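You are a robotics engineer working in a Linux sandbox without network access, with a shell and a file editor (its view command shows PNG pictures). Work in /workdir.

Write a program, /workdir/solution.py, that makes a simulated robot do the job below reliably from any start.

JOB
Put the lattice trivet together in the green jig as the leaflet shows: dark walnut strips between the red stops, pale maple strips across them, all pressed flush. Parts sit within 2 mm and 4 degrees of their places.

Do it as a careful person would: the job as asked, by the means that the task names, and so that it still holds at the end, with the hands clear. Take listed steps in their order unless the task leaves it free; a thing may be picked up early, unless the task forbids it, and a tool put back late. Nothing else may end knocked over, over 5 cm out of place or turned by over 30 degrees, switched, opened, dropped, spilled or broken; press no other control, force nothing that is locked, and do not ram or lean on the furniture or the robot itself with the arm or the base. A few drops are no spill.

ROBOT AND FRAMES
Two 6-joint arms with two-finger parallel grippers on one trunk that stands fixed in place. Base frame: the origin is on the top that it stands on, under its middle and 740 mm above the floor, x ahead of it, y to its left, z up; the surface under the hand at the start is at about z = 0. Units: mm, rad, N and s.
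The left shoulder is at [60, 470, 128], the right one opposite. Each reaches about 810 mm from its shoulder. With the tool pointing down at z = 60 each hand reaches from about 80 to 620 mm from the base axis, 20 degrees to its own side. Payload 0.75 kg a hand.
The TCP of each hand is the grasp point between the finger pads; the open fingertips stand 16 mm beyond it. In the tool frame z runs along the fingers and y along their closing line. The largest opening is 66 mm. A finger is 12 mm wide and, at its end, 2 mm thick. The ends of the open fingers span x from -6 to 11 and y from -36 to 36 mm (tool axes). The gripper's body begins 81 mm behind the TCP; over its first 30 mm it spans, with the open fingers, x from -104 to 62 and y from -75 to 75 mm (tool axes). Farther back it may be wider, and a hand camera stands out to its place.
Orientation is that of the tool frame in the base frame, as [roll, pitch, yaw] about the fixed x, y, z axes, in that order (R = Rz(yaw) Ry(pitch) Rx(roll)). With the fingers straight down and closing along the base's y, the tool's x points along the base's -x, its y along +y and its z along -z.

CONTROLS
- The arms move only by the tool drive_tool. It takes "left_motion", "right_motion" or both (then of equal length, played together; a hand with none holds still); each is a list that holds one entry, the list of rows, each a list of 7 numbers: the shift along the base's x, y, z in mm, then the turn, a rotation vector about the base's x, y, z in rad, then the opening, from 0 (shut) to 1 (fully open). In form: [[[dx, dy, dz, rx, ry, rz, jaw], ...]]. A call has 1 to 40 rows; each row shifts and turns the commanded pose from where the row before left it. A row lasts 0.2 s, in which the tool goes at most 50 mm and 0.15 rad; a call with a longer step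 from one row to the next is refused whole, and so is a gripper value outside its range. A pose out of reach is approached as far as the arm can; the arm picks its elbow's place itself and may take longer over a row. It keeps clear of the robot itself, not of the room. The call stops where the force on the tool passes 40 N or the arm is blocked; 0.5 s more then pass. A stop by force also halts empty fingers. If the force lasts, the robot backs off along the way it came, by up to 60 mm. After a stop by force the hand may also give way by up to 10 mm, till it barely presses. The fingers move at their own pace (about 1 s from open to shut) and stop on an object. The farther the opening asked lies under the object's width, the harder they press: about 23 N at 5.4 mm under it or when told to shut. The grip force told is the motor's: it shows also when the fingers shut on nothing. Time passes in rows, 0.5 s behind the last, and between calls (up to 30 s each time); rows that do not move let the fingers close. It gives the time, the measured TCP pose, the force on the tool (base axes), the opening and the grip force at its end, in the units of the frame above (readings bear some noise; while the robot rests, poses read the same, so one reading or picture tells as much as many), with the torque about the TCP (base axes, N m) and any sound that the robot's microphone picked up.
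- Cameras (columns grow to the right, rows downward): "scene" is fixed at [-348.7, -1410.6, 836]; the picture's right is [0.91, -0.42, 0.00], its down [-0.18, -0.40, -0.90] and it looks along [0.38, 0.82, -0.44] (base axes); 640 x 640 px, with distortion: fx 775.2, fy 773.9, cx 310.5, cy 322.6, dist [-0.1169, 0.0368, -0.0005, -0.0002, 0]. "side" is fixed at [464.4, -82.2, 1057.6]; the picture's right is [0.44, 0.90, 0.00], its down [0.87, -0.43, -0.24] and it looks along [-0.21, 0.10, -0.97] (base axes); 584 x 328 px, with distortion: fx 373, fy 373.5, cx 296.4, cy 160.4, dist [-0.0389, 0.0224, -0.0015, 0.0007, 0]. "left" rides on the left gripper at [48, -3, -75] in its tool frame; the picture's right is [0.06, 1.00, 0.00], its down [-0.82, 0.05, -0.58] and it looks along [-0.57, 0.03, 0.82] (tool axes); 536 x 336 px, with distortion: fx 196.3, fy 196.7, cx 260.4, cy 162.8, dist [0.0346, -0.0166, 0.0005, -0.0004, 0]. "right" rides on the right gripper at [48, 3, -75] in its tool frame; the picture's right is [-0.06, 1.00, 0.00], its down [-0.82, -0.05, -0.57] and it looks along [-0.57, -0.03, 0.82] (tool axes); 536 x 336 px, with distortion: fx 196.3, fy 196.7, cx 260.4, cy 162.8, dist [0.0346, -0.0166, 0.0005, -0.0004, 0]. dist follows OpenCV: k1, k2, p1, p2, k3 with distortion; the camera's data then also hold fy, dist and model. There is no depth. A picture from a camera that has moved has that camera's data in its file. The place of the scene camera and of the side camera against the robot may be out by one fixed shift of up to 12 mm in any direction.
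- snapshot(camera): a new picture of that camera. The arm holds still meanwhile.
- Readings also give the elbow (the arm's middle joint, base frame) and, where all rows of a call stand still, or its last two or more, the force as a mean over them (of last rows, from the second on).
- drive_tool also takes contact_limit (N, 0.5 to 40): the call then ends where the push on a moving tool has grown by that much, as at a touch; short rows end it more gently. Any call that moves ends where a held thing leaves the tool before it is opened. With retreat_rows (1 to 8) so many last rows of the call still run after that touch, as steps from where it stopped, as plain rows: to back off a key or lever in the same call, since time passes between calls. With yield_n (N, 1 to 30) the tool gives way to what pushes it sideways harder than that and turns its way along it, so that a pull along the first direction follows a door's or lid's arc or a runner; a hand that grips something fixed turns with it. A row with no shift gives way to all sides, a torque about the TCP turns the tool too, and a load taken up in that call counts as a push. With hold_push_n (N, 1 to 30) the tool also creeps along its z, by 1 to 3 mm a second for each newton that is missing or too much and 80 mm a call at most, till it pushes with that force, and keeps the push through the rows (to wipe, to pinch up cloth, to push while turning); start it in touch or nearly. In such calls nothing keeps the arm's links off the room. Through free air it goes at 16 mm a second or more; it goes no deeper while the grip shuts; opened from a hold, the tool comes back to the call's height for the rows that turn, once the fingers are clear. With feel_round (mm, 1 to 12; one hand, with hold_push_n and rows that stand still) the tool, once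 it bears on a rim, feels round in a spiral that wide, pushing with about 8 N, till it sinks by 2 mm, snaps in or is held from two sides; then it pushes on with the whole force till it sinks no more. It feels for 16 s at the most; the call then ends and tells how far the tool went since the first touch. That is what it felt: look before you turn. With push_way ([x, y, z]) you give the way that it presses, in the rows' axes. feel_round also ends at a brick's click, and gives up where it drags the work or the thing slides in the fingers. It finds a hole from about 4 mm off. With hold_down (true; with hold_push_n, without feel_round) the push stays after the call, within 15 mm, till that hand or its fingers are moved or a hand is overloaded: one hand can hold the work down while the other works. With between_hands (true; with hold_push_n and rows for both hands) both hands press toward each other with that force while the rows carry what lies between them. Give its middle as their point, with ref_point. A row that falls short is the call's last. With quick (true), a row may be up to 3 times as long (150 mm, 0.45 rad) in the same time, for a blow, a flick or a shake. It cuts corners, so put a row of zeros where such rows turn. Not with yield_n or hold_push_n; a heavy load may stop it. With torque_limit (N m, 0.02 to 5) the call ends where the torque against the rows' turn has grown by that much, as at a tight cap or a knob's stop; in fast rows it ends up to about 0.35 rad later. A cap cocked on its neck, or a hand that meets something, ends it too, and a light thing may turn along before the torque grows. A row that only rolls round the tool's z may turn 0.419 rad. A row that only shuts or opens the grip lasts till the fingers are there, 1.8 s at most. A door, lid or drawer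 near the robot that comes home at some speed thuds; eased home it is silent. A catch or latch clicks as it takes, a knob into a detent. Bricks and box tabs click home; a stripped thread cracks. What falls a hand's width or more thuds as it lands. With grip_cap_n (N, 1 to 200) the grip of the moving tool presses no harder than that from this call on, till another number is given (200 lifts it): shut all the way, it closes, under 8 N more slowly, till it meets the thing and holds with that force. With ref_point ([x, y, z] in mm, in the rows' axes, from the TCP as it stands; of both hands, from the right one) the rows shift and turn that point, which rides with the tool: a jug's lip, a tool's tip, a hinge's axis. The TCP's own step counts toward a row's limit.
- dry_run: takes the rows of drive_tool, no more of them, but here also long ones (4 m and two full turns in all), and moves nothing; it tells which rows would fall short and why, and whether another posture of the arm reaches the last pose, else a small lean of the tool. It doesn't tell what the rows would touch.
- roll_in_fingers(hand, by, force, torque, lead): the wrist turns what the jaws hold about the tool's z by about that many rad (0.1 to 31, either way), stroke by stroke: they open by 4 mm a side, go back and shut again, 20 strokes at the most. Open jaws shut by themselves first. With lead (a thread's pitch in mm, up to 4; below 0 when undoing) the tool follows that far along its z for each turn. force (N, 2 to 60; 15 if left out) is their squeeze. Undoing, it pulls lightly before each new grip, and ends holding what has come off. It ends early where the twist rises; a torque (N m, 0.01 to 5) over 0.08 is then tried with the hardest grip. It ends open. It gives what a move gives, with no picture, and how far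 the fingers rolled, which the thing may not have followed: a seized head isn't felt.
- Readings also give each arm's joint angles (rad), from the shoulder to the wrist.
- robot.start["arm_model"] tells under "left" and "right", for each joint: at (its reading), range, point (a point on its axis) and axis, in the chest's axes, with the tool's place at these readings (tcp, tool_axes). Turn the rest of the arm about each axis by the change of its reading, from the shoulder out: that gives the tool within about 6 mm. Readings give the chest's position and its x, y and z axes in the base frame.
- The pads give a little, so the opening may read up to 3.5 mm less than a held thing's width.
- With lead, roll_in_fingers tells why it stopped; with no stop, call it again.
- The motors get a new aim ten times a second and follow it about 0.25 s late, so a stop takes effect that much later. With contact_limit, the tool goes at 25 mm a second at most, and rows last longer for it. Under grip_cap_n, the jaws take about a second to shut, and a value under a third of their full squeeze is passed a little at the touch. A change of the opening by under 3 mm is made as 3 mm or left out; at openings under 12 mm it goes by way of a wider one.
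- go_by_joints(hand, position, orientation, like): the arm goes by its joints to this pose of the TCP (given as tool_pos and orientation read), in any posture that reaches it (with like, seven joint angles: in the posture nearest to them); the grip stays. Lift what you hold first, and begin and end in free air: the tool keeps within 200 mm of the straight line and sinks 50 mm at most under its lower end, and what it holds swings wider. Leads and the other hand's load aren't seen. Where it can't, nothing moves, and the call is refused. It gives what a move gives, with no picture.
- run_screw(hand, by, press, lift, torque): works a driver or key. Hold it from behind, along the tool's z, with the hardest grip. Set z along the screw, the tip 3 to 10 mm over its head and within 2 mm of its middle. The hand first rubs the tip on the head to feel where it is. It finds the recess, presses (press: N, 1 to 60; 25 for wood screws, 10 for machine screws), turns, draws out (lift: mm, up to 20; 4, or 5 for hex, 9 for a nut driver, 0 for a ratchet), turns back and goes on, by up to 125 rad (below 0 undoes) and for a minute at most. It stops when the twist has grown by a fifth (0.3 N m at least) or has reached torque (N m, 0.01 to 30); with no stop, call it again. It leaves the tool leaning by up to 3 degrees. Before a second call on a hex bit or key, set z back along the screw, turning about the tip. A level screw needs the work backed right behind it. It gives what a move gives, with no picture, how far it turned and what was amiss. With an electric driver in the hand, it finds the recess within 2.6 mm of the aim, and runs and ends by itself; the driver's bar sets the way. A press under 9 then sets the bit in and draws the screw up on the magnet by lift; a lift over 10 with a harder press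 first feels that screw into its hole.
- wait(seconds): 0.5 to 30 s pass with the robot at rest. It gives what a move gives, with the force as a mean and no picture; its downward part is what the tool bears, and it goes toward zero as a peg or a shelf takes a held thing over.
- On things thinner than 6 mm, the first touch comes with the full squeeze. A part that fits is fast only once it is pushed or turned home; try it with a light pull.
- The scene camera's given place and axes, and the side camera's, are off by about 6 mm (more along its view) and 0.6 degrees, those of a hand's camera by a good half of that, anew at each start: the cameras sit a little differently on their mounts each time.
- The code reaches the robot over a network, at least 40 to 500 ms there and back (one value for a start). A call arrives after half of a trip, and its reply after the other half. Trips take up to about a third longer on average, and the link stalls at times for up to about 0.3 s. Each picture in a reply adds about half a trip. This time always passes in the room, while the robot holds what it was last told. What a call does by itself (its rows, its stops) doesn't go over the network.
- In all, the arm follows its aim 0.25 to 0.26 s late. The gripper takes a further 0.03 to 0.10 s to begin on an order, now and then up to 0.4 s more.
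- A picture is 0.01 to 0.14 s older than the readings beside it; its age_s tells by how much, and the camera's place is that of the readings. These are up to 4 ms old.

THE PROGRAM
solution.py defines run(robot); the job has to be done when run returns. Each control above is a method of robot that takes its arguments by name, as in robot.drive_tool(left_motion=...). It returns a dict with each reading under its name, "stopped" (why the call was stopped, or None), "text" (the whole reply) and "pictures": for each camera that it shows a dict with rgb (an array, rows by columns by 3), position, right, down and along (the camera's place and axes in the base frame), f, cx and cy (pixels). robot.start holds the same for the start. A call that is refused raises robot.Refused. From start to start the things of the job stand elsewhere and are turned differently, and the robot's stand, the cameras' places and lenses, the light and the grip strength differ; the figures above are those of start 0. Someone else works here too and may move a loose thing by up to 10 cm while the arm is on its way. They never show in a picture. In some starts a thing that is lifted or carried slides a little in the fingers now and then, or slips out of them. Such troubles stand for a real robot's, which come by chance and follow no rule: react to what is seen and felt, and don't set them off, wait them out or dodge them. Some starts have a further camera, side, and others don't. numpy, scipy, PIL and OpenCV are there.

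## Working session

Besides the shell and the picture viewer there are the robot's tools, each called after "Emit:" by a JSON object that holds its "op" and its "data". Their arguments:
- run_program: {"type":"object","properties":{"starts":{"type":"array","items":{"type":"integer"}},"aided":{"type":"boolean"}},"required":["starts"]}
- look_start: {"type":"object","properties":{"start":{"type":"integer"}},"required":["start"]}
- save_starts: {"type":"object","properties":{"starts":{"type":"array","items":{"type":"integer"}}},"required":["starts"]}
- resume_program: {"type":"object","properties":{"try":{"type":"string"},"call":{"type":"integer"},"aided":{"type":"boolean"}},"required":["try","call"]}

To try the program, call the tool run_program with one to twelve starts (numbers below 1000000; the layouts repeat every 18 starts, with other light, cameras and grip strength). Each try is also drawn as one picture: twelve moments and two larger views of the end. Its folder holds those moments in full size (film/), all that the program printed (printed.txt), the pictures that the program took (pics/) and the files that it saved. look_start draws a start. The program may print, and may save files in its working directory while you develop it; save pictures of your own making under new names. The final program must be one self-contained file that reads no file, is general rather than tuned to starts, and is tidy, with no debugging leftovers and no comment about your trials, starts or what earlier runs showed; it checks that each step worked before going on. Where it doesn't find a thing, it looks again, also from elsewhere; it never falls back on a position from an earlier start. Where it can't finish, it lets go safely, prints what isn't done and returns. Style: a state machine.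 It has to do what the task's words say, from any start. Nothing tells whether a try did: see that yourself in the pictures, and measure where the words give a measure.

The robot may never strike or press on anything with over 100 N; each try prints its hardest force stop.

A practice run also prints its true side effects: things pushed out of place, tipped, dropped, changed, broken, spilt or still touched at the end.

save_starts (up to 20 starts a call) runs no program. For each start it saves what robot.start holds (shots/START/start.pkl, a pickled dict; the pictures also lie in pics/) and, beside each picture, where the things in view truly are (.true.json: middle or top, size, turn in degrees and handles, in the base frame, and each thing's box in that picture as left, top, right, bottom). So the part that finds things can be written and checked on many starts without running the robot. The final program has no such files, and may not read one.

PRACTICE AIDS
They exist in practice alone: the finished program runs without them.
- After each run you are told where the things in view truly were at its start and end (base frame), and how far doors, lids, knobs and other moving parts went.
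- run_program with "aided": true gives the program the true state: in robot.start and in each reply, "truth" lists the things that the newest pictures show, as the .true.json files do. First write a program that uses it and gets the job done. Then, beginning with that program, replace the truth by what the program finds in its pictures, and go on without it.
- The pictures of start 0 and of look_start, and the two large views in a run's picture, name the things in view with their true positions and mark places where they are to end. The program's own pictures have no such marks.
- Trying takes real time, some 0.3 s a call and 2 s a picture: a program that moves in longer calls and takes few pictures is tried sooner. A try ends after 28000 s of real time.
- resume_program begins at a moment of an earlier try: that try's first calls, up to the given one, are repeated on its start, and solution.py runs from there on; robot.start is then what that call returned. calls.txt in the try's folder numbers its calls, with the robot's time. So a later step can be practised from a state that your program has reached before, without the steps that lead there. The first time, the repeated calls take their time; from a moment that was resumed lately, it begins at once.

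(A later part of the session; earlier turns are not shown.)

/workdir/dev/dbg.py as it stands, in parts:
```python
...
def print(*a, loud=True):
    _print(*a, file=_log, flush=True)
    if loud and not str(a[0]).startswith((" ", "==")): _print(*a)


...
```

Emit:
{"op": "run_program", "data": {"starts": [712,713,714,715,716,717,718,719,720,721,722,723]}}

```text
start 712: the program ran to its end; ended at 1028 s after 600 calls; force stops 0; side effects: none; picture: runs/057_start712/film.png
truly, at the start (base frame, mm): long walnut strip middle [284.0, 46.0, 9.0], turned -4.0 degrees; long walnut strip middle [269.0, 130.0, 9.0], turned 1.0 degrees; long walnut strip middle [331.0, 174.0, 9.0], turned -1.0 degrees; short walnut strip middle [207.0, 89.0, 9.0], turned 6.0 degrees; short walnut strip middle [276.0, 259.0, 9.0], turned 13.0 degrees; long maple strip middle [274.0, -283.0, 9.0], turned -8.0 degrees; long maple strip middle [223.0, -377.0, 9.0], turned 2.0 degrees; long maple strip middle [317.0, -419.0, 9.0], turned -1.0 degrees; short maple strip middle [286.0, -339.0, 9.0], turned -3.0 degrees; short maple strip middle [301.0, -487.0, 9.0], turned -33.0 degrees; leaflet middle [517.0, -183.0, 133.0], turned -90.0 degrees; buffing cloth middle [290.0, 415.0, 21.0], its own corners [[301.0, 412.0, 1.0], [313.0, 489.0, 1.0], [216.0, 429.0, 1.0], [255.0, 295.0, 10.0]], 19% lying open
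truly, at the end (base frame, mm): long walnut strip middle [313.0, -120.0, 21.0], turned -90.0 degrees; long walnut strip middle [271.0, -120.0, 21.0], turned -90.0 degrees; long walnut strip middle [229.0, -120.0, 21.0], turned -90.0 degrees; short walnut strip middle [187.0, -120.0, 21.0], turned -90.0 degrees; short walnut strip middle [355.0, -120.0, 21.0], turned -90.0 degrees; long maple strip middle [271.0, -162.0, 21.0], turned 0.0 degrees; long maple strip middle [271.0, -78.0, 21.0], turned 0.0 degrees; long maple strip middle [271.0, -120.0, 21.0], turned 0.0 degrees; short maple strip middle [271.0, -204.0, 21.0], turned 0.0 degrees; short maple strip middle [271.0, -36.0, 21.0], turned 0.0 degrees; buffing cloth middle [290.0, 415.0, 21.0], its own corners [[301.0, 412.0, 1.0], [313.0, 489.0, 1.0], [216.0, 429.0, 1.0], [255.0, 295.0, 10.0]], 19% lying open; leaflet middle [517.0, -183.0, 133.0], turned -90.0 degrees; cork rubbing block middle [416.0, 760.0, 25.0], turned -70.0 degrees
CARRY: stopped in row 8 (right hand): the held thing left the tool; the commanded pose is now the measured one
CARRY: stopped in row 9 (right hand): the held thing left the tool; the commanded pose is now the measured one
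CARRY: stopped in row 6 (right hand): the held thing left the tool; the commanded pose is now the measured one
CARRY: stopped in row 6 (right hand): the held thing left the tool; the commanded pose is now the measured one
The strip has shifted in the fingers.
CARRY: stopped in row 11 (right hand): the held thing left the tool; the commanded pose is now the measured one
All ten strips lie flush in their places.

start 713: the program ran to its end; ended at 637 s after 449 calls; force stops 0; side effects: none; picture: runs/057_start713/film.png
truly, at the start (base frame, mm): long walnut strip middle [298.0, 96.0, 9.0], turned -173.0 degrees; long walnut strip middle [286.0, 191.0, 9.0], turned 178.0 degrees; long walnut strip middle [363.0, 234.0, 9.0], turned 177.0 degrees; short walnut strip middle [296.0, 146.0, 9.0], turned 4.0 degrees; short walnut strip middle [391.0, 315.0, 9.0], turned 17.0 degrees; long maple strip middle [321.0, -236.0, 9.0], turned 0.0 degrees; long maple strip middle [212.0, -336.0, 9.0], turned 1.0 degrees; long maple strip middle [268.0, -405.0, 9.0], turned -17.0 degrees; short maple strip middle [228.0, -277.0, 9.0], turned 5.0 degrees; short maple strip middle [408.0, -511.0, 9.0], turned 152.0 degrees; leaflet middle [567.0, -61.0, 133.0], turned -89.0 degrees; buffing cloth middle [340.0, 465.0, 21.0], its own corners [[351.0, 462.0, 1.0], [363.0, 539.0, 1.0], [266.0, 479.0, 1.0], [305.0, 345.0, 10.0]], 19% lying open
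truly, at the end (base frame, mm): long walnut strip middle [363.0, -70.0, 21.0], turned 90.0 degrees; long walnut strip middle [279.0, -70.0, 21.0], turned 90.0 degrees; long walnut strip middle [321.0, -70.0, 21.0], turned 90.0 degrees; short walnut strip middle [237.0, -70.0, 21.0], turned -90.0 degrees; short walnut strip middle [405.0, -70.0, 21.0], turned -90.0 degrees; long maple strip middle [321.0, -112.0, 21.0], turned 0.0 degrees; long maple strip middle [321.0, -70.0, 21.0], turned -180.0 degrees; long maple strip middle [321.0, -28.0, 21.0], turned 180.0 degrees; short maple strip middle [321.0, -154.0, 21.0], turned 0.0 degrees; short maple strip middle [320.0, 14.0, 21.0], turned -180.0 degrees; buffing cloth middle [340.0, 465.0, 21.0], its own corners [[351.0, 462.0, 1.0], [363.0, 539.0, 1.0], [266.0, 479.0, 1.0], [305.0, 345.0, 10.0]], 19% lying open; tread board middle [196.0, -786.0, 9.0], turned 0.0 degrees; cork rubbing block middle [466.0, 810.0, 25.0], turned -70.0 degrees
All ten strips lie flush in their places.

start 714: the program ran to its end; ended at 667 s after 442 calls; force stops 0; side effects: none; picture: runs/057_start714/film.png
truly, at the start (base frame, mm): long walnut strip middle [315.0, 89.0, 9.0], turned -2.0 degrees; long walnut strip middle [233.0, 199.0, 9.0], turned 0.0 degrees; long walnut strip middle [302.0, 238.0, 9.0], turned 4.0 degrees; short walnut strip middle [305.0, 132.0, 9.0], turned -4.0 degrees; short walnut strip middle [399.0, 295.0, 9.0], turned 168.0 degrees; long maple strip middle [327.0, -241.0, 9.0], turned 6.0 degrees; long maple strip middle [348.0, -316.0, 9.0], turned 180.0 degrees; long maple strip middle [267.0, -374.0, 9.0], turned -8.0 degrees; short maple strip middle [300.0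, -281.0, 9.0], turned -1.0 degrees; short maple strip middle [353.0, -464.0, 9.0], turned -42.0 degrees; leaflet middle [575.0, -37.0, 133.0], turned -89.0 degrees
truly, at the end (base frame, mm): long walnut strip middle [363.0, -70.0, 21.0], turned -90.0 degrees; long walnut strip middle [279.0, -70.0, 21.0], turned -90.0 degrees; long walnut strip middle [321.0, -70.0, 21.0], turned -90.0 degrees; short walnut strip middle [237.0, -70.0, 21.0], turned -90.0 degrees; short walnut strip middle [405.0, -70.0, 21.0], turned 90.0 degrees; long maple strip middle [321.0, -112.0, 21.0], turned 0.0 degrees; long maple strip middle [321.0, -70.0, 21.0], turned -180.0 degrees; long maple strip middle [321.0, -28.0, 21.0], turned 0.0 degrees; short maple strip middle [321.0, -154.0, 21.0], turned 0.0 degrees; short maple strip middle [321.0, 14.0, 21.0], turned 0.0 degrees; buffing cloth middle [340.0, 465.0, 21.0], its own corners [[351.0, 462.0, 1.0], [363.0, 539.0, 1.0], [266.0, 479.0, 1.0], [305.0, 345.0, 10.0]], 19% lying open; tread board middle [196.0, -786.0, 9.0], turned 0.0 degrees; cork rubbing block middle [466.0, 810.0, 25.0], turned -70.0 degrees
All ten strips lie flush in their places.

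start 715: the program ran to its end; ended at 859 s after 472 calls; force stops 0; side effects: none; picture: runs/057_start715/film.png
truly, at the start (base frame, mm): long walnut strip middle [338.0, 143.0, 9.0], turned -8.0 degrees; long walnut strip middle [265.0, 232.0, 9.0], turned -4.0 degrees; long walnut strip middle [368.0, 283.0, 9.0], turned 5.0 degrees; short walnut strip middle [300.0, 191.0, 9.0], turned -1.0 degrees; short walnut strip middle [230.0, 362.0, 9.0], turned 32.0 degrees; long maple strip middle [316.0, -188.0, 9.0], turned 5.0 degrees; long maple strip middle [311.0, -278.0, 9.0], turned -5.0 degrees; long maple strip middle [302.0, -333.0, 9.0], turned 2.0 degrees; short maple strip middle [331.0, -235.0, 9.0], turned 3.0 degrees; short maple strip middle [315.0, -381.0, 9.0], turned -15.0 degrees; leaflet middle [566.0, -76.0, 133.0], turned -88.0 degrees; buffing cloth middle [340.0, 515.0, 21.0], its own corners [[351.0, 512.0, 1.0], [363.0, 589.0, 1.0], [266.0, 529.0, 1.0], [305.0, 395.0, 10.0]], 19% lying open
truly, at the end (base frame, mm): long walnut strip middle [321.0, -20.0, 21.0], turned -90.0 degrees; long walnut strip middle [279.0, -20.0, 21.0], turned -90.0 degrees; long walnut strip middle [363.0, -20.0, 21.0], turned -90.0 degrees; short walnut strip middle [237.0, -20.0, 21.0], turned -90.0 degrees; short walnut strip middle [405.0, -20.0, 21.0], turned -90.0 degrees; long maple strip middle [321.0, -62.0, 21.0], turned 0.0 degrees; long maple strip middle [321.0, -20.0, 21.0], turned 0.0 degrees; long maple strip middle [321.0, 22.0, 21.0], turned 0.0 degrees; short maple strip middle [321.0, -104.0, 21.0], turned 0.0 degrees; short maple strip middle [321.0, 64.0, 21.0], turned -180.0 degrees; buffing cloth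 middle [340.0, 515.0, 21.0], its own corners [[351.0, 512.0, 1.0], [363.0, 589.0, 1.0], [266.0, 529.0, 1.0], [305.0, 395.0, 10.0]], 19% lying open; tread board middle [196.0, -736.0, 9.0], turned 0.0 degrees
The strip no longer lies as it did.
All ten strips lie flush in their places.

start 716: the program ran to its end; ended at 611 s after 421 calls; force stops 0; side effects: none; picture: runs/057_start716/film.png
truly, at the start (base frame, mm): long walnut strip middle [195.0, 92.0, 9.0], turned 2.0 degrees; long walnut strip middle [342.0, 182.0, 9.0], turned -3.0 degrees; long walnut strip middle [289.0, 221.0, 9.0], turned 0.0 degrees; short walnut strip middle [222.0, 137.0, 9.0], turned -8.0 degrees; short walnut strip middle [250.0, 300.0, 9.0], turned 162.0 degrees; long maple strip middle [311.0, -228.0, 9.0], turned 0.0 degrees; long maple strip middle [232.0, -335.0, 9.0], turned -1.0 degrees; long maple strip middle [328.0, -403.0, 9.0], turned -2.0 degrees; short maple strip middle [317.0, -300.0, 9.0], turned 3.0 degrees; short maple strip middle [231.0, -520.0, 9.0], turned 77.0 degrees; leaflet middle [563.0, -172.0, 133.0], turned -89.0 degrees; buffing cloth middle [340.0, 465.0, 21.0], its own corners [[351.0, 462.0, 1.0], [363.0, 539.0, 1.0], [266.0, 479.0, 1.0], [305.0, 345.0, 10.0]], 19% lying open
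truly, at the end (base frame, mm): long walnut strip middle [363.0, -70.0, 21.0], turned -90.0 degrees; long walnut strip middle [321.0, -70.0, 21.0], turned -90.0 degrees; long walnut strip middle [279.0, -70.0, 21.0], turned -90.0 degrees; short walnut strip middle [237.0, -70.0, 21.0], turned -90.0 degrees; short walnut strip middle [405.0, -70.0, 21.0], turned 90.0 degrees; long maple strip middle [321.0, -112.0, 21.0], turned 0.0 degrees; long maple strip middle [321.0, -28.0, 21.0], turned 0.0 degrees; long maple strip middle [321.0, -70.0, 21.0], turned 0.0 degrees; short maple strip middle [321.0, -154.0, 21.0], turned 0.0 degrees; short maple strip middle [321.0, 14.0, 21.0], turned -180.0 degrees; buffing cloth middle [340.0, 465.0, 21.0], its own corners [[351.0, 462.0, 1.0], [363.0, 539.0, 1.0], [266.0, 479.0, 1.0], [305.0, 345.0, 10.0]], 19% lying open; leaflet middle [563.0, -172.0, 133.0], turned -89.0 degrees; tread board middle [196.0, -786.0, 9.0], turned 0.0 degrees; cork rubbing block middle [466.0, 810.0, 25.0], turned -70.0 degrees
All ten strips lie flush in their places.

start 717: the program ran to its end; ended at 716 s after 477 calls; force stops 0; side effects: none; picture: runs/057_start717/film.png
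truly, at the start (base frame, mm): long walnut strip middle [189.0, 81.0, 9.0], turned 5.0 degrees; long walnut strip middle [234.0, 191.0, 9.0], turned 0.0 degrees; long walnut strip middle [219.0, 229.0, 9.0], turned 2.0 degrees; short walnut strip middle [278.0, 126.0, 9.0], turned 2.0 degrees; short walnut strip middle [300.0, 295.0, 9.0], turned 32.0 degrees; long maple strip middle [206.0, -222.0, 9.0], turned -2.0 degrees; long maple strip middle [175.0, -317.0, 9.0], turned -2.0 degrees; long maple strip middle [260.0, -355.0, 9.0], turned 0.0 degrees; short maple strip middle [326.0, -268.0, 9.0], turned 7.0 degrees; short maple strip middle [246.0, -446.0, 9.0], turned -114.0 degrees; leaflet middle [530.0, -94.0, 133.0], turned -90.0 degrees; buffing cloth middle [290.0, 465.0, 21.0], its own corners [[301.0, 462.0, 1.0], [313.0, 539.0, 1.0], [216.0, 479.0, 1.0], [255.0, 345.0, 10.0]], 19% lying open
truly, at the end (base frame, mm): long walnut strip middle [313.0, -70.0, 21.0], turned -90.0 degrees; long walnut strip middle [229.0, -70.0, 21.0], turned -90.0 degrees; long walnut strip middle [271.0, -70.0, 21.0], turned -90.0 degrees; short walnut strip middle [187.0, -70.0, 21.0], turned -90.0 degrees; short walnut strip middle [355.0, -70.0, 21.0], turned -90.0 degrees; long maple strip middle [271.0, -112.0, 21.0], turned 0.0 degrees; long maple strip middle [271.0, -28.0, 21.0], turned -180.0 degrees; long maple strip middle [271.0, -70.0, 21.0], turned 0.0 degrees; short maple strip middle [271.0, -154.0, 21.0], turned 0.0 degrees; short maple strip middle [271.0, 14.0, 21.0], turned -180.0 degrees; buffing cloth middle [290.0, 465.0, 21.0], its own corners [[301.0, 462.0, 1.0], [313.0, 539.0, 1.0], [216.0, 479.0, 1.0], [255.0, 345.0, 10.0]], 19% lying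 open; tread board middle [146.0, -786.0, 9.0], turned 0.0 degrees; cork rubbing block middle [416.0, 810.0, 25.0], turned -70.0 degrees; leaflet middle [530.0, -94.0, 133.0], turned -90.0 degrees
All ten strips lie flush in their places.

start 718: the program ran to its end; ended at 815 s after 561 calls; force stops 0; side effects: none; picture: runs/057_start718/film.png
truly, at the start (base frame, mm): long walnut strip middle [317.0, 37.0, 9.0], turned 8.0 degrees; long walnut strip middle [380.0, 133.0, 9.0], turned 3.0 degrees; long walnut strip middle [355.0, 185.0, 9.0], turned -3.0 degrees; short walnut strip middle [292.0, 87.0, 9.0], turned 2.0 degrees; short walnut strip middle [284.0, 255.0, 9.0], turned 15.0 degrees; long maple strip middle [348.0, -288.0, 9.0], turned 1.0 degrees; long maple strip middle [475.0, -381.0, 9.0], turned 2.0 degrees; long maple strip middle [348.0, -434.0, 9.0], turned 11.0 degrees; short maple strip middle [303.0, -336.0, 9.0], turned -2.0 degrees; short maple strip middle [486.0, -545.0, 9.0], turned 7.0 degrees; leaflet middle [623.0, -54.0, 133.0], turned -92.0 degrees; buffing cloth middle [390.0, 415.0, 21.0], its own corners [[401.0, 412.0, 1.0], [413.0, 489.0, 1.0], [316.0, 429.0, 1.0], [355.0, 295.0, 10.0]], 19% lying open
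truly, at the end (base frame, mm): long walnut strip middle [329.0, -120.0, 21.0], turned 90.0 degrees; long walnut strip middle [413.0, -120.0, 21.0], turned -90.0 degrees; long walnut strip middle [371.0, -120.0, 21.0], turned -90.0 degrees; short walnut strip middle [287.0, -120.0, 21.0], turned -90.0 degrees; short walnut strip middle [455.0, -120.0, 21.0], turned -90.0 degrees; long maple strip middle [371.0, -162.0, 21.0], turned 0.0 degrees; long maple strip middle [371.0, -78.0, 21.0], turned 0.0 degrees; long maple strip middle [371.0, -120.0, 21.0], turned 0.0 degrees; short maple strip middle [371.0, -204.0, 21.0], turned 0.0 degrees; short maple strip middle [371.0, -36.0, 21.0], turned 0.0 degrees; buffing cloth middle [390.0, 415.0, 21.0], its own corners [[401.0, 412.0, 1.0], [413.0, 489.0, 1.0], [316.0, 429.0, 1.0], [355.0, 295.0, 10.0]], 19% lying open; cork rubbing block middle [516.0, 760.0, 25.0], turned -70.0 degrees; tread board middle [246.0, -836.0, 9.0], turned 0.0 degrees
CARRY: stopped in row 7 (left hand): the held thing left the tool; the commanded pose is now the measured one
All ten strips lie flush in their places.

start 719: the program ran to its end; ended at 558 s after 387 calls; force stops 0; side effects: none; picture: runs/057_start719/film.png
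truly, at the start (base frame, mm): long walnut strip middle [290.0, 150.0, 9.0], turned -5.0 degrees; long walnut strip middle [261.0, 229.0, 9.0], turned -3.0 degrees; long walnut strip middle [241.0, 275.0, 9.0], turned -6.0 degrees; short walnut strip middle [250.0, 191.0, 9.0], turned -1.0 degrees; short walnut strip middle [173.0, 376.0, 9.0], turned 7.0 degrees; long maple strip middle [250.0, -184.0, 9.0], turned 5.0 degrees; long maple strip middle [223.0, -268.0, 9.0], turned -1.0 degrees; long maple strip middle [268.0, -326.0, 9.0], turned -4.0 degrees; short maple strip middle [224.0, -226.0, 9.0], turned -1.0 degrees; short maple strip middle [295.0, -433.0, 9.0], turned 125.0 degrees; leaflet middle [520.0, -13.0, 133.0], turned -86.0 degrees; buffing cloth middle [290.0, 515.0, 21.0], its own corners [[301.0, 512.0, 1.0], [313.0, 589.0, 1.0], [216.0, 529.0, 1.0], [255.0, 395.0, 10.0]], 19% lying open
truly, at the end (base frame, mm): long walnut strip middle [313.0, -20.0, 21.0], turned -90.0 degrees; long walnut strip middle [271.0, -20.0, 21.0], turned -90.0 degrees; long walnut strip middle [229.0, -20.0, 21.0], turned -90.0 degrees; short walnut strip middle [187.0, -20.0, 21.0], turned -90.0 degrees; short walnut strip middle [355.0, -20.0, 21.0], turned 90.0 degrees; long maple strip middle [271.0, -62.0, 21.0], turned 0.0 degrees; long maple strip middle [271.0, -20.0, 21.0], turned 0.0 degrees; long maple strip middle [271.0, 22.0, 21.0], turned 0.0 degrees; short maple strip middle [271.0, -104.0, 21.0], turned 0.0 degrees; short maple strip middle [271.0, 64.0, 21.0], turned -180.0 degrees; buffing cloth middle [290.0, 515.0, 21.0], its own corners [[301.0, 512.0, 1.0], [313.0, 589.0, 1.0], [216.0, 529.0, 1.0], [255.0, 395.0, 10.0]], 19% lying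 open; tread board middle [146.0, -736.0, 9.0], turned 0.0 degrees
All ten strips lie flush in their places.

start 720: the program ran to its end; ended at 651 s after 435 calls; force stops 0; side effects: none; picture: runs/057_start720/film.png
truly, at the start (base frame, mm): long walnut strip middle [330.0, 139.0, 9.0], turned 0.0 degrees; long walnut strip middle [330.0, 231.0, 9.0], turned 5.0 degrees; long walnut strip middle [351.0, 292.0, 9.0], turned -1.0 degrees; short walnut strip middle [324.0, 174.0, 9.0], turned -3.0 degrees; short walnut strip middle [355.0, 354.0, 9.0], turned -9.0 degrees; long maple strip middle [328.0, -174.0, 9.0], turned 1.0 degrees; long maple strip middle [368.0, -265.0, 9.0], turned 5.0 degrees; long maple strip middle [314.0, -329.0, 9.0], turned 2.0 degrees; short maple strip middle [250.0, -223.0, 9.0], turned 180.0 degrees; short maple strip middle [253.0, -429.0, 9.0], turned 129.0 degrees; leaflet middle [616.0, 21.0, 133.0], turned -86.0 degrees; buffing cloth middle [390.0, 515.0, 21.0], its own corners [[401.0, 512.0, 1.0], [413.0, 589.0, 1.0], [317.0, 529.0, 1.0], [355.0, 395.0, 10.0]], 19% lying open
truly, at the end (base frame, mm): long walnut strip middle [413.0, -20.0, 21.0], turned -90.0 degrees; long walnut strip middle [329.0, -20.0, 21.0], turned -90.0 degrees; long walnut strip middle [371.0, -20.0, 21.0], turned -90.0 degrees; short walnut strip middle [287.0, -20.0, 21.0], turned -90.0 degrees; short walnut strip middle [455.0, -20.0, 21.0], turned -90.0 degrees; long maple strip middle [371.0, -62.0, 21.0], turned 0.0 degrees; long maple strip middle [371.0, -20.0, 21.0], turned 0.0 degrees; long maple strip middle [371.0, 22.0, 21.0], turned 0.0 degrees; short maple strip middle [371.0, -104.0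, 21.0], turned -180.0 degrees; short maple strip middle [371.0, 64.0, 21.0], turned 0.0 degrees; buffing cloth middle [390.0, 515.0, 21.0], its own corners [[401.0, 512.0, 1.0], [413.0, 589.0, 1.0], [317.0, 529.0, 1.0], [355.0, 395.0, 10.0]], 19% lying open; tread board middle [246.0, -736.0, 9.0], turned -1.0 degrees
All ten strips lie flush in their places.

start 721: the program ran to its end; ended at 674 s after 475 calls; force stops 0; side effects: none; picture: runs/057_start721/film.png
truly, at the start (base frame, mm): long walnut strip middle [412.0, 144.0, 9.0], turned 1.0 degrees; long walnut strip middle [402.0, 230.0, 9.0], turned 2.0 degrees; long walnut strip middle [338.0, 289.0, 9.0], turned -2.0 degrees; short walnut strip middle [324.0, 179.0, 9.0], turned -2.0 degrees; short walnut strip middle [428.0, 343.0, 9.0], turned 11.0 degrees; long maple strip middle [231.0, -164.0, 9.0], turned -10.0 degrees; long maple strip middle [371.0, -288.0, 9.0], turned 0.0 degrees; long maple strip middle [359.0, -321.0, 9.0], turned 0.0 degrees; short maple strip middle [427.0, -186.0, 9.0], turned -11.0 degrees; short maple strip middle [269.0, -394.0, 9.0], turned 4.0 degrees; leaflet middle [631.0, -2.0, 133.0], turned -89.0 degrees; buffing cloth middle [390.0, 515.0, 21.0], its own corners [[401.0, 512.0, 1.0], [413.0, 589.0, 1.0], [316.0, 529.0, 1.0], [355.0, 395.0, 10.0]], 19% lying open
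truly, at the end (base frame, mm): long walnut strip middle [413.0, -20.0, 21.0], turned -90.0 degrees; long walnut strip middle [371.0, -20.0, 21.0], turned -90.0 degrees; long walnut strip middle [329.0, -20.0, 21.0], turned -90.0 degrees; short walnut strip middle [287.0, -20.0, 21.0], turned -90.0 degrees; short walnut strip middle [455.0, -20.0, 21.0], turned -90.0 degrees; long maple strip middle [371.0, -20.0, 21.0], turned 0.0 degrees; long maple strip middle [371.0, -62.0, 21.0], turned 0.0 degrees; long maple strip middle [371.0, 22.0, 21.0], turned 0.0 degrees; short maple strip middle [371.0, -104.0, 21.0], turned 0.0 degrees; short maple strip middle [371.0, 64.0, 21.0], turned -180.0 degrees; buffing cloth middle [390.0, 515.0, 21.0], its own corners [[401.0, 512.0, 1.0], [413.0, 589.0, 1.0], [316.0, 529.0, 1.0], [355.0, 395.0, 10.0]], 19% lying open; tread board middle [246.0, -736.0, 9.0], turned 0.0 degrees
All ten strips lie flush in their places.

start 722: the program ran to its end; ended at 643 s after 441 calls; force stops 0; side effects: none; picture: runs/057_start722/film.png
truly, at the start (base frame, mm): long walnut strip middle [188.0, 138.0, 9.0], turned 10.0 degrees; long walnut strip middle [276.0, 240.0, 9.0], turned -5.0 degrees; long walnut strip middle [226.0, 282.0, 9.0], turned -1.0 degrees; short walnut strip middle [212.0, 198.0, 9.0], turned 1.0 degrees; short walnut strip middle [304.0, 324.0, 9.0], turned 11.0 degrees; long maple strip middle [143.0, -183.0, 9.0], turned -10.0 degrees; long maple strip middle [267.0, -279.0, 9.0], turned 0.0 degrees; long maple strip middle [208.0, -340.0, 9.0], turned 1.0 degrees; short maple strip middle [175.0, -237.0, 9.0], turned -6.0 degrees; short maple strip middle [340.0, -470.0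, 9.0], turned -120.0 degrees; leaflet middle [517.0, 42.0, 133.0], turned -86.0 degrees; buffing cloth middle [290.0, 515.0, 21.0], its own corners [[301.0, 512.0, 1.0], [313.0, 589.0, 1.0], [216.0, 529.0, 1.0], [255.0, 395.0, 10.0]], 19% lying open
truly, at the end (base frame, mm): long walnut strip middle [313.0, -20.0, 21.0], turned -90.0 degrees; long walnut strip middle [271.0, -20.0, 21.0], turned -90.0 degrees; long walnut strip middle [229.0, -20.0, 21.0], turned -90.0 degrees; short walnut strip middle [187.0, -20.0, 21.0], turned -90.0 degrees; short walnut strip middle [355.0, -20.0, 21.0], turned -90.0 degrees; long maple strip middle [271.0, -20.0, 21.0], turned 0.0 degrees; long maple strip middle [271.0, -62.0, 21.0], turned 0.0 degrees; long maple strip middle [271.0, 22.0, 21.0], turned 180.0 degrees; short maple strip middle [271.0, -104.0, 21.0], turned 0.0 degrees; short maple strip middle [270.0, 64.0, 21.0], turned -180.0 degrees; buffing cloth middle [290.0, 515.0, 21.0], its own corners [[301.0, 512.0, 1.0], [313.0, 589.0, 1.0], [216.0, 529.0, 1.0], [255.0, 395.0, 10.0]], 19% lying open; tread board middle [146.0, -736.0, 9.0], turned 0.0 degrees
All ten strips lie flush in their places.

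start 723: the program ran to its end; ended at 769 s after 492 calls; force stops 0; side effects: none; picture: runs/057_start723/film.png
truly, at the start (base frame, mm): long walnut strip middle [366.0, 39.0, 9.0], turned 0.0 degrees; long walnut strip middle [403.0, 137.0, 9.0], turned -1.0 degrees; long walnut strip middle [333.0, 191.0, 9.0], turned 3.0 degrees; short walnut strip middle [393.0, 90.0, 9.0], turned -6.0 degrees; short walnut strip middle [478.0, 258.0, 9.0], turned -1.0 degrees; long maple strip middle [301.0, -275.0, 9.0], turned -11.0 degrees; long maple strip middle [345.0, -386.0, 9.0], turned -2.0 degrees; long maple strip middle [407.0, -451.0, 9.0], turned -12.0 degrees; short maple strip middle [302.0, -347.0, 9.0], turned 2.0 degrees; short maple strip middle [418.0, -583.0, 9.0], turned -143.0 degrees; leaflet middle [622.0, -125.0, 133.0], turned -90.0 degrees; buffing cloth middle [390.0, 415.0, 21.0], its own corners [[401.0, 412.0, 1.0], [413.0, 489.0, 1.0], [316.0, 429.0, 1.0], [355.0, 295.0, 10.0]], 19% lying open
truly, at the end (base frame, mm): long walnut strip middle [371.0, -120.0, 21.0], turned 90.0 degrees; long walnut strip middle [413.0, -120.0, 21.0], turned -90.0 degrees; long walnut strip middle [329.0, -120.0, 21.0], turned -90.0 degrees; short walnut strip middle [287.0, -120.0, 21.0], turned -90.0 degrees; short walnut strip middle [455.0, -120.0, 21.0], turned -90.0 degrees; long maple strip middle [371.0, -162.0, 21.0], turned 0.0 degrees; long maple strip middle [371.0, -120.0, 21.0], turned 0.0 degrees; long maple strip middle [371.0, -78.0, 21.0], turned 0.0 degrees; short maple strip middle [371.0, -204.0, 21.0], turned 0.0 degrees; short maple strip middle [370.0, -36.0, 21.0], turned -180.0 degrees; buffing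 cloth middle [390.0, 415.0, 21.0], its own corners [[401.0, 412.0, 1.0], [413.0, 489.0, 1.0], [316.0, 429.0, 1.0], [355.0, 295.0, 10.0]], 19% lying open; cork rubbing block middle [516.0, 760.0, 25.0], turned -70.0 degrees; tread board middle [246.0, -836.0, 9.0], turned 0.0 degrees
The strip has shifted in the fingers.
All ten strips lie flush in their places.
```

```bash
cd /workdir; md5sum solution.py dev/v56/solution.py runs/057_start723/solution.py runs/056_start700/solution.py; grep -n -i -E "DBG|debug|truth|open\(\"|pickle|imwrite|start [0-9]" solution.py; head -32 solution.py; for p in "left the tool" "shifted in the fingers" "tipped over" "not in its place" "fell short" "no longer lies"; do echo "$p: $(cat runs/05[67]_start7*/printed.txt | grep -c "$p") in $(grep -l "$p" runs/05[67]_start7*/printed.txt | wc -l) tries"; done
```

```text
532b03ebcf71f972d18637a88e311a49  solution.py
532b03ebcf71f972d18637a88e311a49  dev/v56/solution.py
532b03ebcf71f972d18637a88e311a49  runs/057_start723/solution.py
532b03ebcf71f972d18637a88e311a49  runs/056_start700/solution.py
"""Assembles the lattice trivet in its jig.

The arms are soft and their readings are off, so every fine move is closed over
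the hand cameras: edge models of the jig, the strips and the fingertips are
fitted to the pictures.  A state machine (class Job) takes each strip through
finding, gripping, carrying, seating, pressing and checking.

Units are mm, rad and N.  Poses are 4 x 4 matrices; a small change of a pose is
a shift and a rotation vector about the pose's own origin, in world axes.
"""
import itertools
from contextlib import suppress
from dataclasses import dataclass, replace
from enum import Enum, auto
from functools import cached_property

import cv2
import numpy as np
from scipy.spatial import ConvexHull
from scipy.spatial.transform import Rotation

DEG, QUARTER = np.pi / 180, np.pi / 2

# The kit.  A strip's frame lies in its middle: x along it, z up as it is built in.
PITCH = 42.0
LONG, SHORT = 208.0, 124.0
WIDTH, HEIGHT = 14.0, 18.0
NOTCH, CHAMFER = 14.4, 1.5
# The jig's frame lies in the middle of its plate's top, y along the walnut strips.
PLATE_HALF, PLATE_TOP = 124.0, 12.0
BLOCK_HALF, BLOCK_TOP = 13.7, 3.7

left the tool: 10 in 6 tries
shifted in the fingers: 5 in 4 tries
tipped over: 4 in 3 tries
not in its place: 1 in 1 tries
fell short: 1 in 1 tries
no longer lies: 5 in 5 tries
```

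View /workdir/runs/057_start712/film.png

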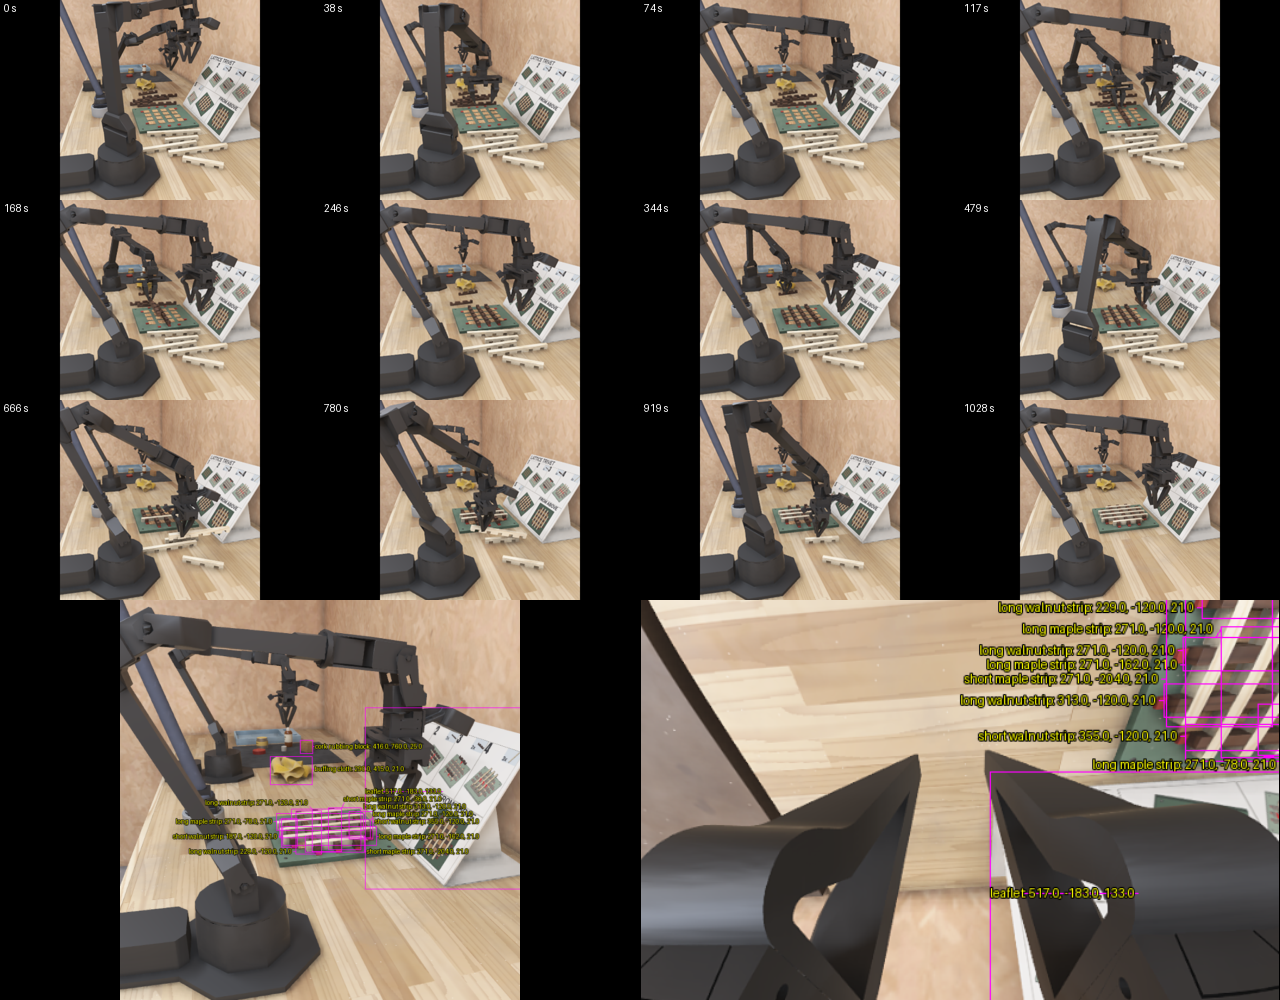

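```bash
cd /workdir && md5sum solution.py dev/v56/solution.py 2>/dev/null; python3 -c "import ast;ast.parse(open('solution.py').read());print('parses')"; wc -l solution.py; grep -nE "open\(|truth|pickle|imwrite|\.save\(|np\.load" solution.py || echo "no file access, no use of truth"
```

```text
532b03ebcf71f972d18637a88e311a49  solution.py
532b03ebcf71f972d18637a88e311a49  dev/v56/solution.py
parses
1898 solution.py
1631:    def reopen(self, slot, strip):
1836:            return self.reopen(slot, None)
1852:        return self.reopen(slot, max(astray, key=lambda strip: strip.shown * strip.support ** 4, default=None))
```

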